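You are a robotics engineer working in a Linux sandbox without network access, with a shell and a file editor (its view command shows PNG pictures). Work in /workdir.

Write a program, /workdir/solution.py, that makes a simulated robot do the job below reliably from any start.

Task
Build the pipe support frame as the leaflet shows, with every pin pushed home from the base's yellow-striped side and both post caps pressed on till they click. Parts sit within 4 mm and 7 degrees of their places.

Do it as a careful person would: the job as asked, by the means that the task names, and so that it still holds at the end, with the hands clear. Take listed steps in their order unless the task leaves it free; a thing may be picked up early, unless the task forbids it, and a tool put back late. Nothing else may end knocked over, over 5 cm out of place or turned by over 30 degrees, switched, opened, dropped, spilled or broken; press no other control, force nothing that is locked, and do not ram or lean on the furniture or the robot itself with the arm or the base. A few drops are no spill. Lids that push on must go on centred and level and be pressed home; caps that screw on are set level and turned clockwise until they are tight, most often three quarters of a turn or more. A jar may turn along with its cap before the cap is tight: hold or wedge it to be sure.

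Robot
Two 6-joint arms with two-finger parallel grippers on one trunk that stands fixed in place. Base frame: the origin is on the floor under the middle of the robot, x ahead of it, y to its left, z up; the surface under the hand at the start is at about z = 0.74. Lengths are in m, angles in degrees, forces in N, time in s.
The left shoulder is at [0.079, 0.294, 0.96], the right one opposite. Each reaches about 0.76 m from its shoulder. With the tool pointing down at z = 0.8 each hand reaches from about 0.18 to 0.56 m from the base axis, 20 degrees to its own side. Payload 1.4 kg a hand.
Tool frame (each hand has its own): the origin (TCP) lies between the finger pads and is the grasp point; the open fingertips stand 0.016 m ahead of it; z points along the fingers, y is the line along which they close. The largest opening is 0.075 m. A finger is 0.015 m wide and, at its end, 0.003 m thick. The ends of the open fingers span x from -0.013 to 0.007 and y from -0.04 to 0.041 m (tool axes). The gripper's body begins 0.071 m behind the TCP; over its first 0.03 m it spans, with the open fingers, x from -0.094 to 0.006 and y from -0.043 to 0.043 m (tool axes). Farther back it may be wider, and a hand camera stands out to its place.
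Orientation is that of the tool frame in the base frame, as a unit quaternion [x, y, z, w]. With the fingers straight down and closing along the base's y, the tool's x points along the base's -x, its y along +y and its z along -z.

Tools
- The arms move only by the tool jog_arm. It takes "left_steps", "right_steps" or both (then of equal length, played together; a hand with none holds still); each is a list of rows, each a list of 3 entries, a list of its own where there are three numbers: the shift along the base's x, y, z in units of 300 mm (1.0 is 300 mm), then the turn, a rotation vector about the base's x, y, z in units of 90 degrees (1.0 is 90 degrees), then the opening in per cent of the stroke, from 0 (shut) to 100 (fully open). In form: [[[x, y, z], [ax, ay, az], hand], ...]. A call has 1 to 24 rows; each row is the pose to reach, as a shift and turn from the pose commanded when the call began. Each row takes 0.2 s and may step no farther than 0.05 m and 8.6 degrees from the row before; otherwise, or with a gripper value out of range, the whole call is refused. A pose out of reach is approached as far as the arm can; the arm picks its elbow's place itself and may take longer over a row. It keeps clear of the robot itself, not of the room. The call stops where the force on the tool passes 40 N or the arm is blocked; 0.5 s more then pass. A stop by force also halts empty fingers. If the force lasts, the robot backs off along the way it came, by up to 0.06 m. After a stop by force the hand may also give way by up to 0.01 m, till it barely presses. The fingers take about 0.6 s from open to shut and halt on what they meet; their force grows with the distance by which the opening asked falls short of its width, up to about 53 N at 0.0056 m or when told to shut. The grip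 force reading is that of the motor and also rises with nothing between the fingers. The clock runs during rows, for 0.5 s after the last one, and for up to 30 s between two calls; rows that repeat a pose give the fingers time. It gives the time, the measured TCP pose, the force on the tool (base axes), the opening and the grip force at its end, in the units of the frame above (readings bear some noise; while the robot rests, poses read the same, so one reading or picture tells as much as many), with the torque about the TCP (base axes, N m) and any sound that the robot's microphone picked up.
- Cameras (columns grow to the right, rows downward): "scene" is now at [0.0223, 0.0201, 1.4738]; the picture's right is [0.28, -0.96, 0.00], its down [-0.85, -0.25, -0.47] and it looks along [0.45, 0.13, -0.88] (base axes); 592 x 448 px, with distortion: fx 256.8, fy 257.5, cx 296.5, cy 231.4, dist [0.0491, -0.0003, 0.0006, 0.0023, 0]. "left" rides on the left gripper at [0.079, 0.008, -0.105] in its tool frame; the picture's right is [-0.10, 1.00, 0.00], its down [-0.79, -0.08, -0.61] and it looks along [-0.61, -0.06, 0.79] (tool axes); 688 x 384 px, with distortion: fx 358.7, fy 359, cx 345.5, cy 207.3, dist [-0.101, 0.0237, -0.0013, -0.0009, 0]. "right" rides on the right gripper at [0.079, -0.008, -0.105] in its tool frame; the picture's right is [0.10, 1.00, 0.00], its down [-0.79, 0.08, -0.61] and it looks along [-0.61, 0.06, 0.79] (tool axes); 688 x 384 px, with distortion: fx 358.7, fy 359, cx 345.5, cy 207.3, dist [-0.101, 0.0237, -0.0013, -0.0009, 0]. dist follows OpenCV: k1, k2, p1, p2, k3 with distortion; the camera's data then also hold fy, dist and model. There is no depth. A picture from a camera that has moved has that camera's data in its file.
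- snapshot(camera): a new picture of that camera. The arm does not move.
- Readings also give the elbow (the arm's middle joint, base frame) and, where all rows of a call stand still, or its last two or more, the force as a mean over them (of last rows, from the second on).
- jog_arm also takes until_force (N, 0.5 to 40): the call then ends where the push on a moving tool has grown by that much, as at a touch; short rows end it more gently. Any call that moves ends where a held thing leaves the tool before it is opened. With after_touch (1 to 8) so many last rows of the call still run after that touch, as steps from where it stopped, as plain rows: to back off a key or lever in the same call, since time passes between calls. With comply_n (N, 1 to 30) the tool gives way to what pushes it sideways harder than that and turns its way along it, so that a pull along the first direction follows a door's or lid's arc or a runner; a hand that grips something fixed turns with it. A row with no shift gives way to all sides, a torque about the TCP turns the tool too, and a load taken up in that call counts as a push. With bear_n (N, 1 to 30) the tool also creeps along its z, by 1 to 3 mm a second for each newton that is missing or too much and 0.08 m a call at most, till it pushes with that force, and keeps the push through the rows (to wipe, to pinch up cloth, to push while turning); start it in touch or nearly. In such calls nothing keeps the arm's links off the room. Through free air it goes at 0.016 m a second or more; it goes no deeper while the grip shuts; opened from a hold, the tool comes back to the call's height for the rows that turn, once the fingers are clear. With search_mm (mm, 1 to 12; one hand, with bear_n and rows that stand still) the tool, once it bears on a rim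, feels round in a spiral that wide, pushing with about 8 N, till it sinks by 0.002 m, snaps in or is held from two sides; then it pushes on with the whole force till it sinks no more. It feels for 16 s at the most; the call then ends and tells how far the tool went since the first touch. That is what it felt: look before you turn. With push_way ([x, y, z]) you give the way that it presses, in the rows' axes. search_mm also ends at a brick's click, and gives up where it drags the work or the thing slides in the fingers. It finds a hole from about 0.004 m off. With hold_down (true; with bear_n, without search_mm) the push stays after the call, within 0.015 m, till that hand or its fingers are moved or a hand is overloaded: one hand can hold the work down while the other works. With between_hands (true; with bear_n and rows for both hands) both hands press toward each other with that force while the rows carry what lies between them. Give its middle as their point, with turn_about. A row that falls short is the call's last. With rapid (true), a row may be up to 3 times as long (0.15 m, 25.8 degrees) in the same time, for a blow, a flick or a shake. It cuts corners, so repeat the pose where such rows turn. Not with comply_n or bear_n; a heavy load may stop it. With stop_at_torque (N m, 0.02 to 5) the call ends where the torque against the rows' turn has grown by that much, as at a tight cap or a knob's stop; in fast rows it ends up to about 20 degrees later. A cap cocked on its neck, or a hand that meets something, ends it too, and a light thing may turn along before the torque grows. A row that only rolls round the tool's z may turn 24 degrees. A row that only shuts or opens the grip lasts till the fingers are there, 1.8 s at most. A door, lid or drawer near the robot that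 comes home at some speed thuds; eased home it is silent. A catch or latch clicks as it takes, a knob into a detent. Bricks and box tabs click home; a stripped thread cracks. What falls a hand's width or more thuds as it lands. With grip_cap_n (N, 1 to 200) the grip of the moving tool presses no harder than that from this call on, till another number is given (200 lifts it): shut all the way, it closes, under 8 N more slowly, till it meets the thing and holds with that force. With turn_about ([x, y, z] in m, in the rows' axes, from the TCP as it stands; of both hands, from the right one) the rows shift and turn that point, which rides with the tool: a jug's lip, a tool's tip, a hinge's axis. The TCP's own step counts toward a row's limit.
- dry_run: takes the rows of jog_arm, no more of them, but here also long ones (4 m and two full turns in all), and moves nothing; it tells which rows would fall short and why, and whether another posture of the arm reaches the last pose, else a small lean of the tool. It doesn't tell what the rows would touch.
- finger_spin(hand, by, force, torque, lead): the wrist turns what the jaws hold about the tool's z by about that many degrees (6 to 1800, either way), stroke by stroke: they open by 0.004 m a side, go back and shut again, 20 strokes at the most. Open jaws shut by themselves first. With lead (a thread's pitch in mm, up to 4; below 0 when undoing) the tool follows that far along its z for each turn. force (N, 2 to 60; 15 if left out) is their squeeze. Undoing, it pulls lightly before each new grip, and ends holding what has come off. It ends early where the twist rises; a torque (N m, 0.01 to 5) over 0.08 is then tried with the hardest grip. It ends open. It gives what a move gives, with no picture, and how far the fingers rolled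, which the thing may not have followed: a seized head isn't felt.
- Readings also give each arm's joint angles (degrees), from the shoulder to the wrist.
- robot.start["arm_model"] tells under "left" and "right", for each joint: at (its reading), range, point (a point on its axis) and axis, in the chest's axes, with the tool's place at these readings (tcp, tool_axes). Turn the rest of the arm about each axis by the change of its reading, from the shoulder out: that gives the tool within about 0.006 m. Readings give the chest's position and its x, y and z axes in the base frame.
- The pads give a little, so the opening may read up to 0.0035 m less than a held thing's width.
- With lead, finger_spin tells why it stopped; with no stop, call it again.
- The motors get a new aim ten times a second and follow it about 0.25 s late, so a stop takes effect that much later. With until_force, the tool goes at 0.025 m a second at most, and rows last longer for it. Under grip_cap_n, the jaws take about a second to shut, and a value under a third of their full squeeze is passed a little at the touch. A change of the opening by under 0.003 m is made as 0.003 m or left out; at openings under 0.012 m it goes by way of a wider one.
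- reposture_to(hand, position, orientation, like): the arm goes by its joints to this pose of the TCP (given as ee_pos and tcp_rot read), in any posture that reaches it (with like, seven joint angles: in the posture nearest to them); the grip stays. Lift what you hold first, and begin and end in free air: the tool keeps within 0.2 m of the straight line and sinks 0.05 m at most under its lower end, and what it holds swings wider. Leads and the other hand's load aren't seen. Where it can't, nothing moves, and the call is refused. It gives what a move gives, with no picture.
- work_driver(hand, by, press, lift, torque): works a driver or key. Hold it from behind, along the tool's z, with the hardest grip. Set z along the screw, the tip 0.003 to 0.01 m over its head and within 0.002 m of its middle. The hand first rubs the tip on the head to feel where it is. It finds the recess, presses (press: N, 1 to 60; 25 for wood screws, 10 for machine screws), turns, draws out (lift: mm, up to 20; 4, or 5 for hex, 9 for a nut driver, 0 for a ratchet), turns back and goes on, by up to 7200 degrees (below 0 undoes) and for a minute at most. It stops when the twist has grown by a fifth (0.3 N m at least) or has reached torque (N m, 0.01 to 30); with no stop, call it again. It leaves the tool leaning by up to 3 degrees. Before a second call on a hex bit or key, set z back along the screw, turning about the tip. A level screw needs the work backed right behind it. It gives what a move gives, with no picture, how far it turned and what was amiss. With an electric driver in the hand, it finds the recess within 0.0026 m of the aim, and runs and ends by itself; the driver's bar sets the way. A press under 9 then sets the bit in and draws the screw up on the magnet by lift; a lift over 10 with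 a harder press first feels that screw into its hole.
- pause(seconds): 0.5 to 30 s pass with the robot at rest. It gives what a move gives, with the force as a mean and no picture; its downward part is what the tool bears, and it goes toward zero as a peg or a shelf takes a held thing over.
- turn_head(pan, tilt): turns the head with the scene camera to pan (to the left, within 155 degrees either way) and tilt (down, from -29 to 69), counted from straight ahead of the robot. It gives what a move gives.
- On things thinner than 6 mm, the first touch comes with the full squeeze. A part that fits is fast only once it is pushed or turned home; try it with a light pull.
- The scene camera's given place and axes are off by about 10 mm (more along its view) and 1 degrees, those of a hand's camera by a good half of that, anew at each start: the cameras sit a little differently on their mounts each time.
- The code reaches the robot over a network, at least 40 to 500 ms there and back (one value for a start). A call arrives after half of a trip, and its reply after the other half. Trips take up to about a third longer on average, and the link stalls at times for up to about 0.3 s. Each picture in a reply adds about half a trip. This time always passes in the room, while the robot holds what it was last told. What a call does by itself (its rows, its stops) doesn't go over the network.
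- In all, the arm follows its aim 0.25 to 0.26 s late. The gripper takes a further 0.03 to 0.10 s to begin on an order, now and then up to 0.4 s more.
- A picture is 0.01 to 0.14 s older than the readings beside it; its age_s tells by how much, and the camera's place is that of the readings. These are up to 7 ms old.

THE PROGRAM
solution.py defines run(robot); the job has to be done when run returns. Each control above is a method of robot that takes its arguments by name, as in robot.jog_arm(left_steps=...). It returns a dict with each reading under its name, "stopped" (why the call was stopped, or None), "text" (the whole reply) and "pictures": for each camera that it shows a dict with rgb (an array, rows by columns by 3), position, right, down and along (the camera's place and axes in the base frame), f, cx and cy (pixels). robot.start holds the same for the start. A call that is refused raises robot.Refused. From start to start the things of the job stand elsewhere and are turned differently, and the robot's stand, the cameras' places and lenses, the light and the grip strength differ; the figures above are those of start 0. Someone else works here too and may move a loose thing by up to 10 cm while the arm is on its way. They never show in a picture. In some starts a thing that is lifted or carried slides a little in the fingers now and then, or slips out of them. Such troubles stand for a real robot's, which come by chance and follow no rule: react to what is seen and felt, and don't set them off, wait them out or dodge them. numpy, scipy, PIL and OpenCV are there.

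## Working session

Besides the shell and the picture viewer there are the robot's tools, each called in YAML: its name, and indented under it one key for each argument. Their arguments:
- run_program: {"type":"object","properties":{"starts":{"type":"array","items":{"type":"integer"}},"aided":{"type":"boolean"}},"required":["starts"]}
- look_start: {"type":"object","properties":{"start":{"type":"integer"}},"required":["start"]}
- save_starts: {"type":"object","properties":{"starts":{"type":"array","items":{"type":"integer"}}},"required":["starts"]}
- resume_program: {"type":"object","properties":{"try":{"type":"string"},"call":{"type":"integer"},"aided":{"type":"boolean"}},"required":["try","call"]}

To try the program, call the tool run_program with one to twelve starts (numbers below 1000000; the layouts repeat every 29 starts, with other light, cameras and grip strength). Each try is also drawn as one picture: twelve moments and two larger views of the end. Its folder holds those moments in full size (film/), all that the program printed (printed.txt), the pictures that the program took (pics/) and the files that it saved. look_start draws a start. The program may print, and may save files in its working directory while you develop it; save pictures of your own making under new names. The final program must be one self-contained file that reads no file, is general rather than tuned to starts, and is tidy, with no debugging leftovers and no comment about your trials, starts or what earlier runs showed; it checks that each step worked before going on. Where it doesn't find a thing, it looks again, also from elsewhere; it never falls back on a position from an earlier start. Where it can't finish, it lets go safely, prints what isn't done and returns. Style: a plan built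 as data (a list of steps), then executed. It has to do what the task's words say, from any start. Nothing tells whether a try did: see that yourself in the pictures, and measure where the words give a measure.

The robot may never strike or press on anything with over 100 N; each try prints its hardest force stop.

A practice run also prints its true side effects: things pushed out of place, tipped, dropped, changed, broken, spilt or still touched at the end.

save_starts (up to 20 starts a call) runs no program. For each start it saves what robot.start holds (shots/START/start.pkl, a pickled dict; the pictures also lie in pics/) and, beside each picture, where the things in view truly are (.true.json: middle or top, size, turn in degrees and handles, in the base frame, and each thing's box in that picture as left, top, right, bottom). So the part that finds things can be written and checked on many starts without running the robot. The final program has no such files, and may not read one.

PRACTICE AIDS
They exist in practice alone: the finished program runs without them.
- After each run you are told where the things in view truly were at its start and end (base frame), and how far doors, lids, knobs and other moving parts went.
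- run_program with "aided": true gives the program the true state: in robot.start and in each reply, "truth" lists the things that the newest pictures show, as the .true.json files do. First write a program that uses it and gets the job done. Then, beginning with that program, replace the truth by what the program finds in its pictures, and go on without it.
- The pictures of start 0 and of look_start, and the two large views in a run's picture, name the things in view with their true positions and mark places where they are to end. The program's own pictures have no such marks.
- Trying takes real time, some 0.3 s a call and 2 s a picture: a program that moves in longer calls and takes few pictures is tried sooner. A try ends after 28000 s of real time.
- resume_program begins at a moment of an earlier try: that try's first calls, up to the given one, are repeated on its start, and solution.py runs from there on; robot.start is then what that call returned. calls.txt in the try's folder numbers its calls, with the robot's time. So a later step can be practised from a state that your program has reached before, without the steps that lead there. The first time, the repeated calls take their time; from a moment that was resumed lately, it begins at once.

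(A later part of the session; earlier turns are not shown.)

```bash
cd /workdir && cat src/10_geom.py src/20_shape.py src/25_parts.py
```

```text
import itertools
from dataclasses import dataclass, field
from functools import lru_cache

import cv2
import numpy as np
from scipy.linalg import block_diag
from scipy.sparse.csgraph import dijkstra
from scipy.spatial import ConvexHull
from scipy.spatial.transform import Rotation

MM = 0.001
DEG = np.pi / 180
EX, EY, EZ = np.eye(3)


# ---------------------------------------------------------------- rigid motions

def pose(at=(0, 0, 0), turn=(0, 0, 0)):
    """4x4 pose from a position and a rotation vector (radians) or rotation matrix."""
    out = np.eye(4)
    turn = np.asarray(turn, float)
    out[:3, :3] = turn if turn.ndim == 2 else cv2.Rodrigues(turn)[0]
    out[:3, 3] = at
    return out


def shift(x=0.0, y=0.0, z=0.0):
    return pose((x, y, z))


def spin(axis, degrees):
    return pose(turn=axis * degrees * DEG)


def shifts(vectors):
    """One pose for each of the vectors."""
    out = np.tile(np.eye(4), (*np.shape(vectors)[:-1], 1, 1))
    out[..., :3, 3] = vectors
    return out


def inverse(p):
    out = p.copy()
    out[..., :3, :3] = np.swapaxes(p[..., :3, :3], -1, -2)
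    out[..., :3, 3:] = -out[..., :3, :3] @ p[..., :3, 3:]
    return out


def apply(p, points):
    return np.asarray(points, float) @ p[:3, :3].T + p[:3, 3]


def rotvec(matrix):
    return Rotation.from_matrix(matrix[:3, :3]).as_rotvec()


def nudge(p, step):
    """Pose p moved by a small step (shift, rotation vector) in its own axes."""
    return p @ pose(step[:3], step[3:])


def step_between(a, b):
    """The step for which nudge(a, step) is b."""
    d = inverse(a) @ b
    return np.r_[d[:3, 3], rotvec(d)]


def gap(a, b):
    """Distance (m) and angle (degrees) between two poses."""
    d = step_between(a, b)
    return np.linalg.norm(d[:3]), np.linalg.norm(d[3:]) / DEG


def line_between(a, b, mm, degrees):
    """Poses from a (left out) straight to b, no farther apart than mm and degrees."""
    distance, angle = gap(a, b)
    count = int(max(1, np.ceil(distance / MM / mm), np.ceil(angle / degrees)))
    step = step_between(a, b)
    return np.array([nudge(a, step * (i + 1) / count) for i in range(count)])


def adjoint(p):
    """Turns a small step in p's own axes into the same step in its parent's axes."""
    out = np.zeros((6, 6))
    out[:3, :3] = out[3:, 3:] = p[:3, :3]
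    out[:3, 3:] = np.cross(p[:3, 3], p[:3, :3].T).T
    return out


def spread(mm, degrees):
    """Covariance of a pose from its standard deviations along and about its axes."""
    return np.diag(np.r_[np.broadcast_to(mm, 3) * MM, np.broadcast_to(degrees, 3) * DEG] ** 2)


def unit(v):
    v = np.asarray(v, float)
    return v / np.maximum(np.linalg.norm(v, axis=-1, keepdims=True), 1e-12)


def heading(p):
    """Direction of a pose's x axis about the vertical, in degrees."""
    return np.arctan2(p[1, 0], p[0, 0]) / DEG


def wrap(degrees, period=360.0):
    return (degrees + period / 2) % period - period / 2


# ---------------------------------------------------------------- shapes

ANY, DARKER, REDDER, BLUER, LIGHTER = range(5)
CUES = np.array([[0, 0, 0], [-.58, -.58, -.58], [1.2, -1.2, 0], [-1.0, 0, 1.0], [.58, .58, .58]])


class Solid:
    """A convex body that hides what lies behind it."""

    def __init__(self, corners):
        self.corners = np.asarray(corners, float)
        self.planes = np.unique(ConvexHull(self.corners).equations.round(7), axis=0)

    def hides(self, eye, points, margin):
        """Which of the sight lines from eye to the points pass through the body grown by margin."""
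        normals, offsets = self.planes[:, :3], self.planes[:, 3] - margin
        start = normals @ eye + offsets
        slope = (points - eye) @ normals.T
        slope[np.abs(slope) < 1e-12] = 1e-12
        t = -start / slope
        enter = np.where(slope < 0, t, 0).max(axis=1)
        leave = np.where(slope > 0, t, 1).min(axis=1)
        return enter < np.minimum(leave, 1)


def box(x, y, z):
    """Solid between the given pairs of limits, in mm."""
    return Solid(np.array(list(itertools.product(x, y, z))) * MM)


def beads(a, b, pitch):
    """Points from a to b, both included, no farther apart than pitch."""
    return np.linspace(a, b, 1 + int(np.ceil(np.linalg.norm(np.subtract(b, a)) / pitch)))


def box_edges(limits, pitch):
    corners = np.array(list(itertools.product(*limits)), float)
    pairs = [(a, b) for a, b in itertools.combinations(corners, 2) if np.count_nonzero(a - b) == 1]
    return np.unique(np.vstack([beads(a, b, pitch) for a, b in pairs]), axis=0)


class Shape:
    """A thing's bulk (boxes to keep clear of), its solids, and points along its edges. The builders take mm.

    Every edge point has a tangent, the normals of the two faces that meet there, a rounding
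    radius, a colour cue that holds towards the inside, and a name for the edge it lies on.
    """

    SHARP, DECAL, BARREL = range(3)

    def __init__(self, pitch, *bulk):
        self.pitch = pitch
        self.bulk = np.array(bulk, float).reshape(-1, 3, 2) * MM
        self.skin = np.vstack([np.zeros((0, 3))] + [box_edges(limits, 14 * MM) for limits in self.bulk])
        self.solids = []
        self.rows = np.zeros((0, 16))
        self.edge_count = 0

    def _add(self, points, tangents, first, second, radius, cue, kind):
        n = len(points)
        columns = [np.asarray(points) * MM] + [np.broadcast_to(v, (n, 3)) for v in (tangents, first, second)]
        extra = np.broadcast_to([radius * MM, cue, kind, self.edge_count], (n, 4))
        self.rows = np.vstack([self.rows, np.hstack(columns + [extra])])
        self.edge_count += 1

    def line(self, a, b, first, second, radius=0.0, cue=ANY, kind=SHARP):
        a, b = np.array(a, float), np.array(b, float)
        n = max(2, int(round(np.linalg.norm(b - a) / self.pitch)))
        t = (np.arange(n) + 1.0) / (n + 1)
        self._add(a + t[:, None] * (b - a), unit(b - a), unit(first), unit(second), radius, cue, kind)

    def circle(self, centre, axis, radius, cue=ANY, kind=DECAL):
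        """A painted circle or a hole's rim (DECAL), or the end of a cylinder (SHARP)."""
        u = unit(np.cross(axis, EZ if abs(axis[2]) < 0.9 else EX))
        n = max(12, int(2 * np.pi * radius / self.pitch * 1.5))
        angles = (np.arange(n)[:, None] + 0.5) * 2 * np.pi / n
        out = np.cos(angles) * u + np.sin(angles) * np.cross(axis, u)
        self._add(np.array(centre) + radius * out, np.cross(axis, out), axis, out, 0, cue, kind)

    def barrel(self, a, b, radius, cue=ANY):
        """Both outlines of a cylinder."""
        for side in (-1, 1):
            self.line(a, b, side * EX, side * EX, radius, cue, self.BARREL)

    def frame(self, centre, half, z, up, outward=1, radius=0.0, cue=ANY, kind=SHARP):
        """A level rectangle where upright walls meet a face that looks up (1) or down (-1)."""
        centre, half = np.array([*centre, z], float), np.array([*np.broadcast_to(half, 2), 0])
        for way, along in ((EX, EY), (-EX, EY), (EY, EX), (-EY, EX)):
            middle = centre + way * half
            faces = (up * EZ, outward * way) if kind == self.SHARP else (outward * way, up * EZ)
            self.line(middle - along * half, middle + along * half, *faces, radius, cue, kind)

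    def uprights(self, centre, half, low, high, radius=0.0, cue=ANY):
        for sx, sy in itertools.product((-1, 1), repeat=2):
            x, y = np.array(centre) + np.array([sx, sy]) * half
            self.line((x, y, low), (x, y, high), sx * EX, sy * EY, radius, cue)

    def tube(self, centre, outer, inner, low, high):
        x, y = centre
        for s in (-1, 1):
            self.solids += [box((x + s * inner, x + s * outer), (y - outer, y + outer), (low, high)),
                            box((x - outer, x + outer), (y + s * inner, y + s * outer), (low, high))]

    def seen_from(self, eye):
        """The edge points that show from eye: places, tangents, outward ways, cues, trusts, edge names."""
        at, tangent, first, second = (self.rows[:, i:i + 3].copy() for i in (0, 3, 6, 9))
        radius, cue, kind, edge = self.rows[:, 12:].T
        sight = unit(eye - at)
        facing_first, facing_second = (sight * first).sum(1), (sight * second).sum(1)
        sharp, decal, barrel = (kind == k for k in (self.SHARP, self.DECAL, self.BARREL))
        outline = sharp & (facing_first * facing_second < 0)
        crease = sharp & (np.minimum(facing_first, facing_second) > 0.12)
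        across = unit(np.cross(tangent, sight))
        side = np.where(barrel, first[:, 0], (across * np.where(decal[:, None], second, first + second)).sum(1))
        out = across * np.sign(side)[:, None]
        axis = at - np.where(sharp, radius, 0)[:, None] * (first + second)
        at = axis + radius[:, None] * np.where(crease[:, None], unit(first + second), out)
        keep = (outline | crease | barrel | (decal & (facing_first > 0.3))) & (np.abs((tangent * sight).sum(1)) < 0.95)
        for solid in self.solids:
            keep[keep] = ~solid.hides(eye, at[keep], -0.35 * MM - 0.3 * radius[keep].max(initial=0) * ~barrel.any())
        trust = np.where(crease, np.where(radius > 0, 0.25, 0.7), 1.0)
        cue = np.where(crease, ANY, cue).astype(int)
        return at[keep], tangent[keep], out[keep], cue[keep], trust[keep], edge[keep].astype(int)


# ---------------------------------------------------------------- the parts (mm)

POST_X = 100
PLATE = 10
SOCKET_HALF, SOCKET_TOP = 19.5, 55
POST_HALF, POST_LENGTH = 15, 190
POST_HOLES = (30, 65, 100, 135, 170)
RINGED_HOLES = (65, 135)
HOLE = 4.5
PIN_HEAD, PIN_SHOULDER, PIN_TIP = -18, -8, 42
BAR_HEIGHT = 30
CRADLE_LEGS = 12
CAP_PLUG = 11
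LEAFLET_LENGTH, LEAFLET_LEAN = 282, 20


def square(x, half, low, high):
    return (x - half, x + half), (-half, half), (low, high)


def base_shape():
    """Origin under the plate's middle, x along it, the striped side towards -y."""
    s = Shape(4, ((-140, 140), (-55, 55), (0, PLATE)),
              *[square(x, SOCKET_HALF, PLATE, SOCKET_TOP) for x in (-POST_X, POST_X)])
    s.solids.append(box((-140, 140), (-55, 55), (0, PLATE)))
    s.frame((0, 0), (140, 55), PLATE, 1, radius=1, cue=BLUER)
    for y in (-55, 55):
        s.line((-140, y, 0), (140, y, 0), -EZ, np.sign(y) * EY, 1)
    for x in (-POST_X, POST_X):
        s.line((1.4 * x, -55, 0), (1.4 * x, 55, 0), -EZ, np.sign(x) * EX, 1, BLUER)
        s.tube((x, 0), SOCKET_HALF, 16, PLATE, 52)
        s.tube((x, 0), SOCKET_HALF, SOCKET_HALF - 1, 52, SOCKET_TOP)
        s.frame((x, 0), SOCKET_HALF, SOCKET_TOP, 1)
        s.frame((x, 0), SOCKET_HALF, PLATE, 1)
        s.frame((x, 0), 16, 52, 1, -1)
        s.uprights((x, 0), SOCKET_HALF, PLATE, SOCKET_TOP)
        for side in (-1, 1):
            s.circle((x, side * SOCKET_HALF, PLATE + POST_HOLES[0]), side * EY, HOLE)
    return s


def post_shape():
    """Origin under the foot."""
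    s = Shape(3.5, square(0, POST_HALF, 0, POST_LENGTH))
    s.tube((0, 0), POST_HALF, 12.5, 3, POST_LENGTH)
    s.uprights((0, 0), POST_HALF, 6, POST_LENGTH, radius=1.5)
    s.frame((0, 0), POST_HALF, POST_LENGTH, 1)
    s.frame((0, 0), 12.5, POST_LENGTH, 1, -1)
    s.frame((0, 0), POST_HALF, 6, 1, cue=DARKER, kind=s.DECAL)
    for way, z in itertools.product((EX, -EX, EY, -EY), POST_HOLES):
        s.circle(way * POST_HALF + z * EZ, way, HOLE)
        if z in RINGED_HOLES:
            s.circle(way * POST_HALF + z * EZ, way, 8.35, REDDER)
    return s


def bar_shape():
    """Origin under the middle, x along the bar."""
    s = Shape(3.5, ((-80, 80), (-15, 15), (0, BAR_HEIGHT)), *[square(x, 20, 0, BAR_HEIGHT) for x in (-POST_X, POST_X)])
    s.solids.append(box((-80, 80), (-15, 15), (0, BAR_HEIGHT)))
    for x in (-POST_X, POST_X):
        s.tube((x, 0), 20, 16.2, 0, BAR_HEIGHT)
        s.frame((x, 0), 20, BAR_HEIGHT, 1)
        s.frame((x, 0), 16.2, BAR_HEIGHT, 1, -1)
        s.frame((x, 0), 20, 0, -1)
        s.uprights((x, 0), 20, 0, BAR_HEIGHT)
    for side in (-1, 1):
        s.line((-80, side * 15, BAR_HEIGHT), (80, side * 15, BAR_HEIGHT), EZ, side * EY, 3)
        s.line((-80, side * 15, 0), (80, side * 15, 0), -EZ, side * EY, 3)
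    for x in (-50, 0, 50):
        s.circle((x, 0, BAR_HEIGHT), EZ, HOLE, DARKER)
        for side in (-1, 1):
            s.circle((x, side * 15, BAR_HEIGHT / 2), side * EY, HOLE)
    return s


def pin_shape():
    """Origin in the middle of its length, x towards the tip."""
    s = Shape(1.5, ((-PIN_TIP, PIN_HEAD), (-8, 8), (-8, 8)), ((PIN_HEAD, PIN_TIP), (-4, 4), (-4, 4)))
    turns = np.arange(12) * np.pi / 6
    for low, high, r in ((-PIN_TIP + 1, PIN_HEAD, 8.7), (PIN_HEAD, PIN_SHOULDER, 4.7), (PIN_SHOULDER, 36, 3.2)):
        s.solids.append(Solid([np.array([x, r * np.cos(t), r * np.sin(t)]) * MM for x in (low, high) for t in turns]))
    s.barrel((-40, 0, 0), (PIN_HEAD - 1, 0, 0), 9, REDDER)
    s.barrel((PIN_HEAD, 0, 0), (PIN_SHOULDER, 0, 0), 4.8)
    s.barrel((PIN_SHOULDER, 0, 0), (36, 0, 0), 3.4)
    s.barrel((38, 0, 0), (40, 0, 0), 2.6)
    s.circle((PIN_HEAD - 0.5, 0, 0), EX, 8.8, REDDER, s.SHARP)
    s.circle((-41, 0, 0), -EX, 8.3, REDDER, s.SHARP)
    s.circle((PIN_TIP, 0, 0), EX, 1.7, ANY, s.SHARP)
    return s


def cradle_shape():
    """Origin under the middle, x along the bar that it straddles."""
    s = Shape(2, ((-22, 22), (-19.5, 19.5), (0, 30)))
    for a in (-1, 1):
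        profile = ((0, CRADLE_LEGS), (22, CRADLE_LEGS), (22, 30), (16, 30), (0, 18.5))
        s.solids += [Solid([np.array([a * x, y, z]) * MM for y in (-19.5, 19.5) for x, z in profile]),
                     box((-22, 22), (a * 16.4, a * 19.5), (0, CRADLE_LEGS))]
        slope = unit([-a * 11.5, 0, 16])
        s.line((a * 22, -19.5, 30), (a * 22, 19.5, 30), EZ, a * EX, 0, BLUER)
        s.line((a * 16, -19.5, 30), (a * 16, 19.5, 30), EZ, slope, 0, BLUER)
        s.line((a * 22, -16, CRADLE_LEGS), (a * 22, 16, CRADLE_LEGS), -EZ, a * EX, 0, BLUER)
        s.line((-22, a * 19.5, 0), (22, a * 19.5, 0), -EZ, a * EY, 0, BLUER)
        for b in (-1, 1):
            s.line((0, b * 19.5, 18.5), (a * 16, b * 19.5, 30), slope, b * EY, 0, BLUER)
            s.line((a * 16, b * 19.5, 30), (a * 22, b * 19.5, 30), EZ, b * EY, 0, BLUER)
    s.uprights((0, 0), np.array([22, 19.5]), 0, 30, 0, BLUER)
    return s


def cap_shape():
    """Origin under the plug."""
    s = Shape(2, square(0, 18, CAP_PLUG, 23), square(0, 12, 0, CAP_PLUG))
    s.solids += [box((-18, 18), (-18, 18), (CAP_PLUG, 23)), box((-12, 12), (-12, 12), (0, CAP_PLUG))]
    s.frame((0, 0), 18, 23, 1, radius=1.5, cue=DARKER)
    s.frame((0, 0), 18, CAP_PLUG, -1, radius=1.5, cue=DARKER)
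    s.uprights((0, 0), 18, CAP_PLUG, 23, 1.5, DARKER)
    return s


def rack_shape():
    """Origin on the table under the middle pin, x towards the pins' tips."""
    blocks = ((-47.5, 47.5), (-83, 83), (0, 5)), ((-36, -22), (-70, 70), (5, 14)), ((10, 22), (-70, 70), (5, 24))
    s = Shape(4, *blocks)
    s.solids += [box(*limits) for limits in blocks[:2]]
    s.frame((0, 0), (47.5, 83), 5, 1)
    for x, y in itertools.product((-41.5, 41.5), (-76, 76)):
        s.circle((x, y, 5.5), EZ, 4, BLUER)
    return s


def holder_shape():
    """Origin under the middle."""
    s = Shape(3, square(0, 34, 0, 5), square(0, 21, 5, 36))
    s.solids.append(box(*square(0, 34, 0, 5)))
    s.tube((0, 0), 21, 18, 5, 36)
    s.frame((0, 0), 34, 5, 1)
    s.frame((0, 0), 21, 36, 1)
    s.frame((0, 0), 18, 36, 1, -1)
    for x, y in itertools.product((-28, 28), repeat=2):
        s.circle((x, y, 5.5), EZ, 4, BLUER)
    return s


def leaflet_shape():
    """Origin in the middle of the sheet's lower edge, z up the sheet, its back towards x."""
    sheet = (0, 4), (-210, 210), (0, LEAFLET_LENGTH)
    s = Shape(6, sheet)
    s.solids.append(box(*sheet))
    corners = [(0, -210, 0), (0, -210, LEAFLET_LENGTH), (0, 210, LEAFLET_LENGTH), (0, 210, 0)]
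    for a, b, out in zip(corners, corners[1:] + corners[:1], (-EY, EZ, EY, -EZ)):
        s.line(a, b, -EX, out, kind=s.DECAL)
    return s


SHAPES = {"base": base_shape(), "post": post_shape(), "bar": bar_shape(), "pin": pin_shape(),
          "cradle": cradle_shape(), "cap": cap_shape(), "rack": rack_shape(), "holder": holder_shape(),
          "leaflet": leaflet_shape()}
```

```bash
cd /workdir && cat src/27_robot.py src/30_fit.py src/40_belief.py src/45_space.py
```

```text
# ---------------------------------------------------------------- the robot's build (mm)

TABLE = 0.74
STROKE = 75
DOWN = spin(EY, 180)
REST = np.array([0, 0, 90, 0, 90, 0])
JOINT_LOW = np.array([-120, -60, 22, -88, 15, -118])
JOINT_HIGH = np.array([120, 118, 175, 88, 165, 118])
LEVERS = np.array([0.45, 0.45, 0.38, 0.28, 0.2, 0.14]) * DEG
MOUNTS = {"left": pose(np.array([79.25, 7.56, -105.39]) * MM, np.array([-28.46, -31.33, 91.77]) * DEG),
          "right": pose(np.array([79.25, -7.71, -103.74]) * MM, np.array([-30.57, -27.7, 81.12]) * DEG)}
FINGER_PROFILE = ((7, 16), (-3, 16), (-55, -30), (-94, -38), (-94, -56), (7, -56))
GRIPPER_BODY = (-94, 7), (-44, 44), (-88, -55)
# Limbs as (joint that carries it, end, end, radius), with the arm at rest and its shoulder on y = 0.
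LIMBS = ((1, (80, 0, 1000), (80, 0, 1224), 50), (2, (80, 0, 1224), (140, 0, 1284), 50),
         (2, (140, 0, 1284), (325, 0, 1284), 42), (3, (325, 0, 1290), (399, 0, 1345), 38),
         (4, (395, 0, 1284), (420, 0, 1284), 36), (5, (420, 0, 1284), (462, 0, 1284), 30),
         (5, (452, 0, 1250), (452, 0, 1175), 11), (5, (460, -6, 1161), (460, 6, 1161), 16))
# The robot's stand, its camera pole, the table top and the room's bounds, in m.
ROOM = np.array([((-0.3, 0.162), (-0.44, 0.44), (0.78, 0.86)), ((-0.07, 0.01), (-0.04, 0.04), (0.86, 1.6)),
                 ((-0.07, 0.08), (-0.09, 0.09), (1.38, 1.6)), ((-1, 2), (-2, 2), (0, TABLE)),
                 ((0.9, 2), (-2, 2), (0, 2)), ((-1, 2), (0.9, 2), (0, 2)), ((-1, 2), (-2, -0.85), (0, 2))])
STAND = box(*ROOM[0] / MM)


def tool_turn(yaw, pitch):
    """The tool pointing down, then pitched forward and turned about the vertical."""
    return spin(EZ, yaw) @ spin(EY, -pitch) @ DOWN


def rest_frames(side):
    """The six joints' frames (z along the axis) and the tool's, with the arm at rest; side is 1 for the left."""
    points = (60, 0, 960), (80, 0, 960), (80, 0, 1224), (325, 0, 1284), (399, 0, 1284), (399, 0, 1284), (565.3, 0, 1240)
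    turns = (spin(EX, 90 + 90 * side), *[spin(EX, -90)] * 3, spin(EX, 90 - 90 * side), spin(EY, -90 * side), spin(EY, 90))
    return np.array([shift(y=0.3 * side) @ shift(*np.array(p) * MM) @ t for p, t in zip(points, turns)])


def chain(links, joints):
    """The frames of the six joints and of the tool, for each row of joint angles."""
    angles = (np.atleast_2d(joints) - REST) * DEG
    turns = np.tile(np.eye(4), (len(angles), 6, 1, 1))
    turns[..., 0, 0] = turns[..., 1, 1] = np.cos(angles)
    turns[..., 1, 0], turns[..., 0, 1] = np.sin(angles), -np.sin(angles)
    frames = [np.eye(4)]
    for j in range(6):
        frames.append(frames[-1] @ links[j] @ turns[:, j])
    return np.stack(frames[1:] + [frames[-1] @ links[6]], axis=1)


def joints_for(side, tools):
    """Joint angles of the flawless arm for each tool pose; out of reach, the arm is stretched."""
    x, z = tools[:, :3, 0], tools[:, :3, 2]
    wrist = tools[:, :3, 3] - 0.1663 * z - 0.044 * x - [0.06, 0.3 * side, 0.96]
    out = unit(wrist * [1, 1, 0])
    pitch = np.arctan2(-z[:, 2], (z * out).sum(1))
    sideways = np.arcsin(np.clip((z * np.cross(EZ, out)).sum(1), -1, 1))
    r, v = (wrist * out).sum(1) - 0.02 - 0.074 * np.cos(pitch), wrist[:, 2] + 0.074 * np.sin(pitch)
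    upper, fore = 0.264, np.hypot(0.245, 0.06)
    bend = np.arccos(np.clip((r * r + v * v - upper ** 2 - fore ** 2) / (2 * upper * fore), -1, 1))
    shoulder = np.arctan2(r, v) - np.arctan2(fore * np.sin(bend), upper + fore * np.cos(bend))
    elbow = bend + np.arctan2(0.06, 0.245)
    level = -np.sin(pitch)[:, None] * out - np.cos(pitch)[:, None] * EZ
    roll = np.arctan2((x * np.cross(z, level)).sum(1), (x * level).sum(1))
    return np.column_stack([-side * np.arctan2(out[:, 1], out[:, 0]), shoulder, elbow,
                            pitch - shoulder - elbow + np.pi / 2, np.pi / 2 + side * sideways, -side * roll]) / DEG


def joint_slack(joints):
    return np.minimum(joints - JOINT_LOW, JOINT_HIGH - joints).min(axis=-1)


def finger_thickness(z):
    return np.interp(z, (-56, -46, -14, 16), (27, 22, 8, 3))


def hand_skin(opening):
    """Points all over the fingers and the gripper's body, in tool axes."""
    rim = np.vstack([beads(a, b, 8 if max(a[1], b[1]) > 0 else 14)[1:]
                     for a, b in zip(FINGER_PROFILE, FINGER_PROFILE[1:] + FINGER_PROFILE[:1])])
    x, z = np.vstack([rim, [(-5, 0), (-10, -15), (-25, -18), (-10, -35), (-30, -35)]]).T
    fingers = [np.column_stack([x, side * (opening / 2 + depth * finger_thickness(z)), z])
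               for side in (-1, 1) for depth in (0, 1)]
    return np.vstack(fingers + [box_edges(GRIPPER_BODY, 18), [(x, 0, -55) for x in range(-80, 0, 16)]]) * MM


@lru_cache(maxsize=None)
def hand_shape(opening):
    """The fingers as their own camera sees them, in tool axes."""
    s = Shape(2.5, ((-24, 7), (-opening / 2 - 8, opening / 2 + 8), (-3, 16)),
              ((-60, 7), (-opening / 2 - 16, opening / 2 + 16), (-30, -3)),
              ((-94, 7), (-opening / 2 - 27, opening / 2 + 27), (-56, -30)), GRIPPER_BODY)
    for side in (-1, 1):
        tip_out, tip_in, back, slope, knee, root = (
            np.array([x, side * (y + opening / 2), z]) for x, y, z in
            ((6.04, 2.9, 14.15), (6.04, 0.12, 14.15), (-5.8, -0.36, 12.63), (-40.19, 1.43, -25), (6.79, 7.37, -14),
             (6.62, 21.04, -46)))
        for a, b, out in ((tip_out, knee, side * EY), (knee, root, side * EY), (back, slope, -side * EY),
                          (tip_in, back, -side * EY), (tip_in, tip_out, (0.8, 0, 0.6))):
            s.line(a, b, (0.6, 0, -0.8), out, cue=DARKER, kind=s.DECAL)
    return s


@lru_cache(maxsize=None)
def hand_solids(opening):
    tip = ((7, 16), (-4, 16), (7, -14), (-37, -14))
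    wedge = ((7, -14), (-37, -14), (-56, -30), (7, -56), (-56, -56))
    heel = ((-50, -29), (-94, -37), (-94, -56), (-50, -56))
    return [Solid([np.array([x, side * (opening / 2 + y), z]) * MM for x, z in piece for y in (0, finger_thickness(z))])
            for side in (-1, 1) for piece in (tip, wedge, heel)] + [box(*GRIPPER_BODY)]

# ---------------------------------------------------------------- fitting shapes to pictures

class Picture:
    """A camera's picture, with the lens model and the solids that stand in the way."""

    def __init__(self, data, arm=None):
        self.arm = arm
        self.rgb = np.ascontiguousarray(data["rgb"])
        self.smooth = cv2.GaussianBlur(self.rgb.astype(np.float32), (0, 0), 0.6)
        self.size = np.array(self.rgb.shape[1::-1])
        self.focal = np.array([data["f"], data.get("fy", data["f"])])
        self.centre = np.array([data["cx"], data["cy"]]) - 0.5
        self.dist = np.array(data.get("dist", np.zeros(5)), float)
        axes = np.column_stack([data["right"], data["down"], data["along"]])
        self.given = pose(data["position"], Rotation.from_matrix(axes).as_matrix())
        self.blockers = []

    def project(self, points):
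        depth = np.maximum(points[..., 2], 1e-3)
        x, y = points[..., 0] / depth, points[..., 1] / depth
        k1, k2, p1, p2, k3 = self.dist
        r2 = np.minimum(x * x + y * y, 4.0)
        radial = 1 + r2 * (k1 + r2 * (k2 + r2 * k3))
        return np.stack([x * radial + 2 * p1 * x * y + p2 * (r2 + 2 * x * x),
                         y * radial + 2 * p2 * x * y + p1 * (r2 + 2 * y * y)], axis=-1) * self.focal + self.centre

    def rays(self, pixels):
        matrix = np.array([[self.focal[0], 0, self.centre[0]], [0, self.focal[1], self.centre[1]], [0, 0, 1]])
        flat = cv2.undistortPoints(np.asarray(pixels, float).reshape(-1, 1, 2), matrix, self.dist)[:, 0]
        return np.column_stack([flat, np.ones(len(flat))])

    def shows(self, points, border=4):
        """Which points (camera axes) lie in the picture with nothing known in front of them."""
        pixels = self.project(points)
        keep = (points[:, 2] > 0.02) & (pixels > border).all(1) & (pixels < self.size - 1 - border).all(1)
        for place, solids, margin in self.blockers:
            back = inverse(place)
            local = apply(back, points)
            for solid in solids:
                keep[keep] = ~solid.hides(back[:3, 3], local[keep], margin)
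        return keep

    def sample(self, pixels, image=None):
        image = self.smooth if image is None else image
        pixels = pixels.astype(np.float32)
        return cv2.remap(image, pixels[..., 0], pixels[..., 1], cv2.INTER_LINEAR, borderMode=cv2.BORDER_REPLICATE)


class Outline:
    """The edges of a shape as they would show in a picture with the shape at `place` (camera axes)."""

    def __init__(self, picture, shape, place):
        at, tangent, out, cue, trust, edge = shape.seen_from(inverse(place)[:3, 3])
        keep = picture.shows(apply(place, at))
        self.share = keep.mean() if len(keep) else 0.0
        self.picture, self.place = picture, place
        self.at, self.cue, self.trust, self.edge = at[keep], cue[keep], trust[keep], edge[keep]
        self.pixels = self.pixels_at(place)
        along = unit(picture.project(apply(place, self.at + 1e-4 * tangent[keep])) - self.pixels)
        self.normal = along[:, ::-1] * [1, -1]
        outward = picture.project(apply(place, self.at + 1e-4 * out[keep])) - self.pixels
        self.normal *= np.where((outward * self.normal).sum(1) < 0, -1, 1)[:, None]

    def pixels_at(self, place):
        return self.picture.project(apply(place, self.at))

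    def offsets(self, place):
        """How far each point moves along its normal, in pixels, if the shape stands at place."""
        return ((self.pixels_at(place) - self.pixels) * self.normal).sum(1)

    def jacobian(self):
        return np.column_stack([self.offsets(nudge(self.place, 1e-5 * e)) for e in np.eye(6)]) / 1e-5

    def profiles(self, reach):
        """Edge strength (about 1 for a plain edge) along each point's normal, every half pixel."""
        steps = np.arange(-reach - 0.5, reach + 1, 0.5)
        line = self.pixels[:, None] + steps[None, :, None] * self.normal[:, None]
        along = self.normal[:, None, ::-1] * [1, -1]
        before, middle, after = (self.picture.sample(line + k * along) for k in (-1.5, 0, 1.5))
        colour = (before + middle + after) / 3
        inward = colour[:, :-2] - colour[:, 2:]
        cued = np.maximum((inward * CUES[self.cue][:, None]).sum(2), 0)
        slope = np.where(self.cue[:, None] == ANY, np.linalg.norm(inward, axis=2), cued)
        askew = np.linalg.norm(after - before, axis=2)[:, 1:-1] / 3
        straight = slope ** 2 / (slope ** 2 + 2 * askew ** 2 + 1e-6)
        scale = 3.0 + 0.05 * colour[:, 1:-1].mean(2)
        return steps[1:-1], slope, slope * straight / scale

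    def candidates(self, reach, count=4):
        """The strongest edges across each point: their offsets in pixels and their merits in 0..1."""
        steps, slope, strength = self.profiles(reach)
        low, mid, high = slope[:, :-2], slope[:, 1:-1], slope[:, 2:]
        peaks = np.where((mid >= low) & (mid > high), strength[:, 1:-1], 0)
        where = steps[1:-1] + 0.25 * (high - low) / np.maximum(2 * mid - low - high, 1e-6)
        best = np.argsort(-peaks, axis=1)[:, :count]
        peaks = np.take_along_axis(peaks, best, 1)
        merit = peaks ** 2 / (peaks ** 2 + 0.6 ** 2) * (peaks / (peaks[:, :1] + 1e-6)) ** 0.25
        return np.where(peaks > 0, np.take_along_axis(where, best, 1), 1e3), merit


@dataclass
class Fit:
    """A fitted pose, what the picture says about it (info, pull), and the share of its edges that show."""
    place: np.ndarray
    info: np.ndarray = field(default_factory=lambda: np.zeros((6, 6)))
    pull: np.ndarray = field(default_factory=lambda: np.zeros(6))
    support: float = 0.0
    points: int = 0
    surprise: float = 0.0

    @property
    def worth(self):
        return self.support - 0.004 * self.surprise


def settle(picture, shape, start, prior, cov, reaches=(6, 3, 2.5)):
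    """Draws a shape's edges onto the picture's, from `start`, against a prior belief (prior, cov)."""
    place, stiffness = start, np.linalg.inv(cov)
    for reach in reaches:
        outline = Outline(picture, shape, place)
        if len(outline.at) < 8:
            return Fit(start)
        found, merit = outline.candidates(reach)
        jacobian, back = outline.jacobian(), step_between(place, prior)
        per_edge = np.bincount(outline.edge)[outline.edge]
        trust = outline.trust / (0.5 ** 2 + 0.25 ** 2 * np.minimum(per_edge, 12))
        step = np.zeros(6)
        for width in np.geomspace(max(reach / 2, 0.8), 0.8, 6):
            miss = found - (jacobian @ step)[:, None]
            match = merit * np.exp(-0.5 * (miss / width) ** 2)
            share = match / (match.sum(1, keepdims=True) + 0.15)
            info = (jacobian.T * (trust * share.sum(1))) @ jacobian
            pull = jacobian.T @ (trust * (share * np.where(share > 0, found, 0)).sum(1))
            step = np.linalg.solve(info + stiffness, pull + stiffness @ back)
        place = nudge(place, step)
    hits = (merit * np.exp(-0.5 * (found - (jacobian @ step)[:, None]) ** 2)).max(1)
    off = step_between(prior, place)
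    support = (hits * outline.trust).sum() / outline.trust.sum()
    return Fit(place, info, pull - info @ step, support, len(hits), off @ stiffness @ off)


def fit(picture, shape, prior, cov, tries=3):
    """Finds a shape near where it is believed to be (camera axes), anywhere within that belief."""
    outline = Outline(picture, shape, prior)
    if len(outline.at) < 8:
        return Fit(prior)
    root = np.linalg.cholesky(cov)
    moves = outline.jacobian() @ root
    _, sizes, ways = np.linalg.svd(moves / np.sqrt(len(moves)), full_matrices=False)
    if sizes[0] < 1.2:
        return settle(picture, shape, prior, prior, cov)
    reach = int(np.clip(3.5 * np.linalg.norm(moves, axis=1).max(), 6, 70))
    steps, _, strength = outline.profiles(reach)
    merit = (strength ** 2 / (strength ** 2 + 1.0)).astype(np.float32)
    rng = np.random.default_rng(0)
    draws = np.vstack([np.zeros(6), rng.normal(size=(2500, 6)) * 1.3 * np.minimum(sizes / 2, 1)]) @ ways
    rows = np.arange(len(moves))
    for blur in np.geomspace(max(sizes[0] / 3, 1.0), 1.0, 4):
        soft = cv2.GaussianBlur(cv2.dilate(merit, np.ones((1, 2 * int(blur) + 1))), (0, 1), 2 * blur)
        index = np.clip(np.rint((draws @ moves.T - steps[0]) * 2).astype(int), 0, len(steps) - 1)
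        score = soft[rows, index] @ outline.trust / outline.trust.sum() - 0.003 * (draws ** 2).sum(1)
        kept = []
        for i in np.argsort(-score)[:400]:
            if all(np.linalg.norm(ways @ (draws[i] - other) * sizes) > 1.5 * blur for other in kept):
                kept.append(draws[i])
                if len(kept) == 10:
                    break
        jitter = rng.normal(size=(120, 6)) * np.minimum(0.7 * blur / sizes, 0.6) @ ways
        draws = (np.array(kept)[:, None] + np.vstack([np.zeros(6), jitter])).reshape(-1, 6)
    fits = [settle(picture, shape, nudge(prior, root @ draw), prior, cov) for draw in kept[:tries]]
    return max(fits, key=lambda f: f.worth)


# ---------------------------------------------------------------- what is known, and how well

class Guess:
    """A pose, with how it depends on the unknowns of the belief."""

    def __init__(self, mean, slope):
        self.mean, self.slope = mean, slope

    def __matmul__(self, other):
        if isinstance(other, Guess):
            return Guess(self.mean @ other.mean, adjoint(inverse(other.mean)) @ self.slope + other.slope)
        return Guess(self.mean @ other, adjoint(inverse(other)) @ self.slope)

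    def inverse(self):
        return Guess(inverse(self.mean), -adjoint(self.mean) @ self.slope)


class Belief:
    """A Kalman filter over named poses: the flaws of the arms and cameras, and the parts' places."""

    def __init__(self):
        self.means, self.slots = {}, {}
        self.cov = np.zeros((0, 0))

    def set(self, name, mean, cov):
        if name not in self.slots:
            self.slots[name] = slice(len(self.cov), len(self.cov) + 6)
            self.cov = np.pad(self.cov, (0, 6))
        slot = self.slots[name]
        self.cov[slot, :] = self.cov[:, slot] = 0
        self.cov[slot, slot] = cov
        self.means[name] = mean

    def loosen(self, name, cov):
        self.cov[self.slots[name], self.slots[name]] += cov

    def fade(self, name, keep, cov):
        """Lets a passing error die down to the share `keep`; a new one of covariance cov takes its place."""
        slot = self.slots[name]
        self.cov[slot, :] *= keep
        self.cov[:, slot] *= keep
        self.cov[slot, slot] += (1 - keep ** 2) * cov
        self.means[name] = nudge(np.eye(4), keep * step_between(np.eye(4), self.means[name]))

    def fixed(self, mean):
        return Guess(mean, np.zeros((6, len(self.cov))))

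    def __getitem__(self, name):
        guess = self.fixed(self.means[name])
        guess.slope[:, self.slots[name]] = np.eye(6)
        return guess

    def doubt(self, guess):
        return guess.slope @ self.cov @ guess.slope.T

    def doubt_after(self, guess, slope, noise):
        """The doubt that a measurement of this slope and noise would leave."""
        across = guess.slope @ self.cov @ slope.T
        return self.doubt(guess) - across @ np.linalg.solve(slope @ self.cov @ slope.T + noise, across.T)

    def learn(self, guess, found, floor):
        """Takes in a fit of the pose that `guess` stands for; floor is the least error a fit has."""
        soften = np.linalg.inv(np.eye(6) + found.info @ floor)
        info = soften @ found.info
        pull = soften @ found.pull + info @ step_between(guess.mean, found.place)
        across = self.cov @ guess.slope.T
        gain = across @ np.linalg.inv(np.eye(6) + info @ guess.slope @ across)
        change = gain @ pull
        self.cov -= gain @ info @ across.T
        self.cov = (self.cov + self.cov.T) / 2
        for name, slot in self.slots.items():
            self.means[name] = nudge(self.means[name], change[slot])



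# ---------------------------------------------------------------- keeping clear

FAR = 0.05


class Obstacles:
    """Boxes, given as pairs of a pose and the limits of some boxes in its axes."""

    def __init__(self, bodies):
        self.into = np.concatenate([inverse(place @ shifts(bulk.mean(axis=2))) for place, bulk in bodies])[:, :3]
        self.halves = np.concatenate([np.diff(bulk)[..., 0] / 2 for _, bulk in bodies])

    @staticmethod
    def _depth(local, halves):
        over = np.abs(local) - halves
        return np.sqrt((np.maximum(over, 0) ** 2).sum(axis=-2)) + np.minimum(over.max(axis=-2), 0)

    def room(self, clouds):
        """The least distance (FAR at most) for each posture of some clouds: (frames, points, radius)."""
        least = np.full(len(clouds[0][0]), FAR)
        for frames, points, radius in clouds:
            middle = (points.min(axis=0) + points.max(axis=0)) / 2
            reach = np.linalg.norm(points - middle, axis=1).max() + radius + FAR
            near = self._depth(self.into @ (frames @ np.r_[middle, 1]).T, self.halves[..., None]) < reach
            points = np.vstack([points.T, np.ones(len(points))]).astype(np.float32)
            boxes, postures = np.nonzero(near)
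            for first in range(0, len(boxes), 500):
                b, p = boxes[first:first + 500], postures[first:first + 500]
                local = (self.into[b] @ frames[p]).astype(np.float32) @ points
                depth = self._depth(local, self.halves[b, :, None].astype(np.float32))
                np.minimum.at(least, p, depth.min(axis=1) - radius)
        return least


def joint_line(a, b, pitch):
    """Postures from a to b, both included, between which no part of the arm moves much over pitch."""
    return np.linspace(a, b, 2 + int(np.linalg.norm((b - a) * LEVERS) / pitch))


def find_route(start, goal, hints, spare, rng):
    """Corners of a short path in joint angles along which spare(postures) stays positive, or None."""
    if spare(joint_line(start, goal, 0.01)).min() > 0:
        return [goal]
    nodes = np.vstack([hints, start + rng.random((260, 1)) * (goal - start)
                       + rng.normal(size=(260, 6)) * rng.choice([8, 16, 28], size=(260, 1))])
    nodes = nodes[joint_slack(nodes) > 3]
    nodes = np.vstack([start, goal, nodes[spare(nodes) > 0]])
    lengths = np.linalg.norm((nodes[:, None] - nodes) * LEVERS, axis=2) ** 1.2 + 0.03
    checked = set()
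    while len(checked) < 150:
        distance, before = dijkstra(lengths, indices=1, return_predecessors=True)
        if np.isinf(distance[0]):
            return None
        route = [0]
        while route[-1] != 1:
            route.append(before[route[-1]])
        for a, b in zip(route, route[1:]):
            if (a, b) not in checked:
                checked.add((a, b))
                if spare(joint_line(nodes[a], nodes[b], 0.01)).min() <= 0:
                    lengths[a, b] = lengths[b, a] = np.inf
                    break
        else:
            return list(nodes[route[1:]])
    return None
```

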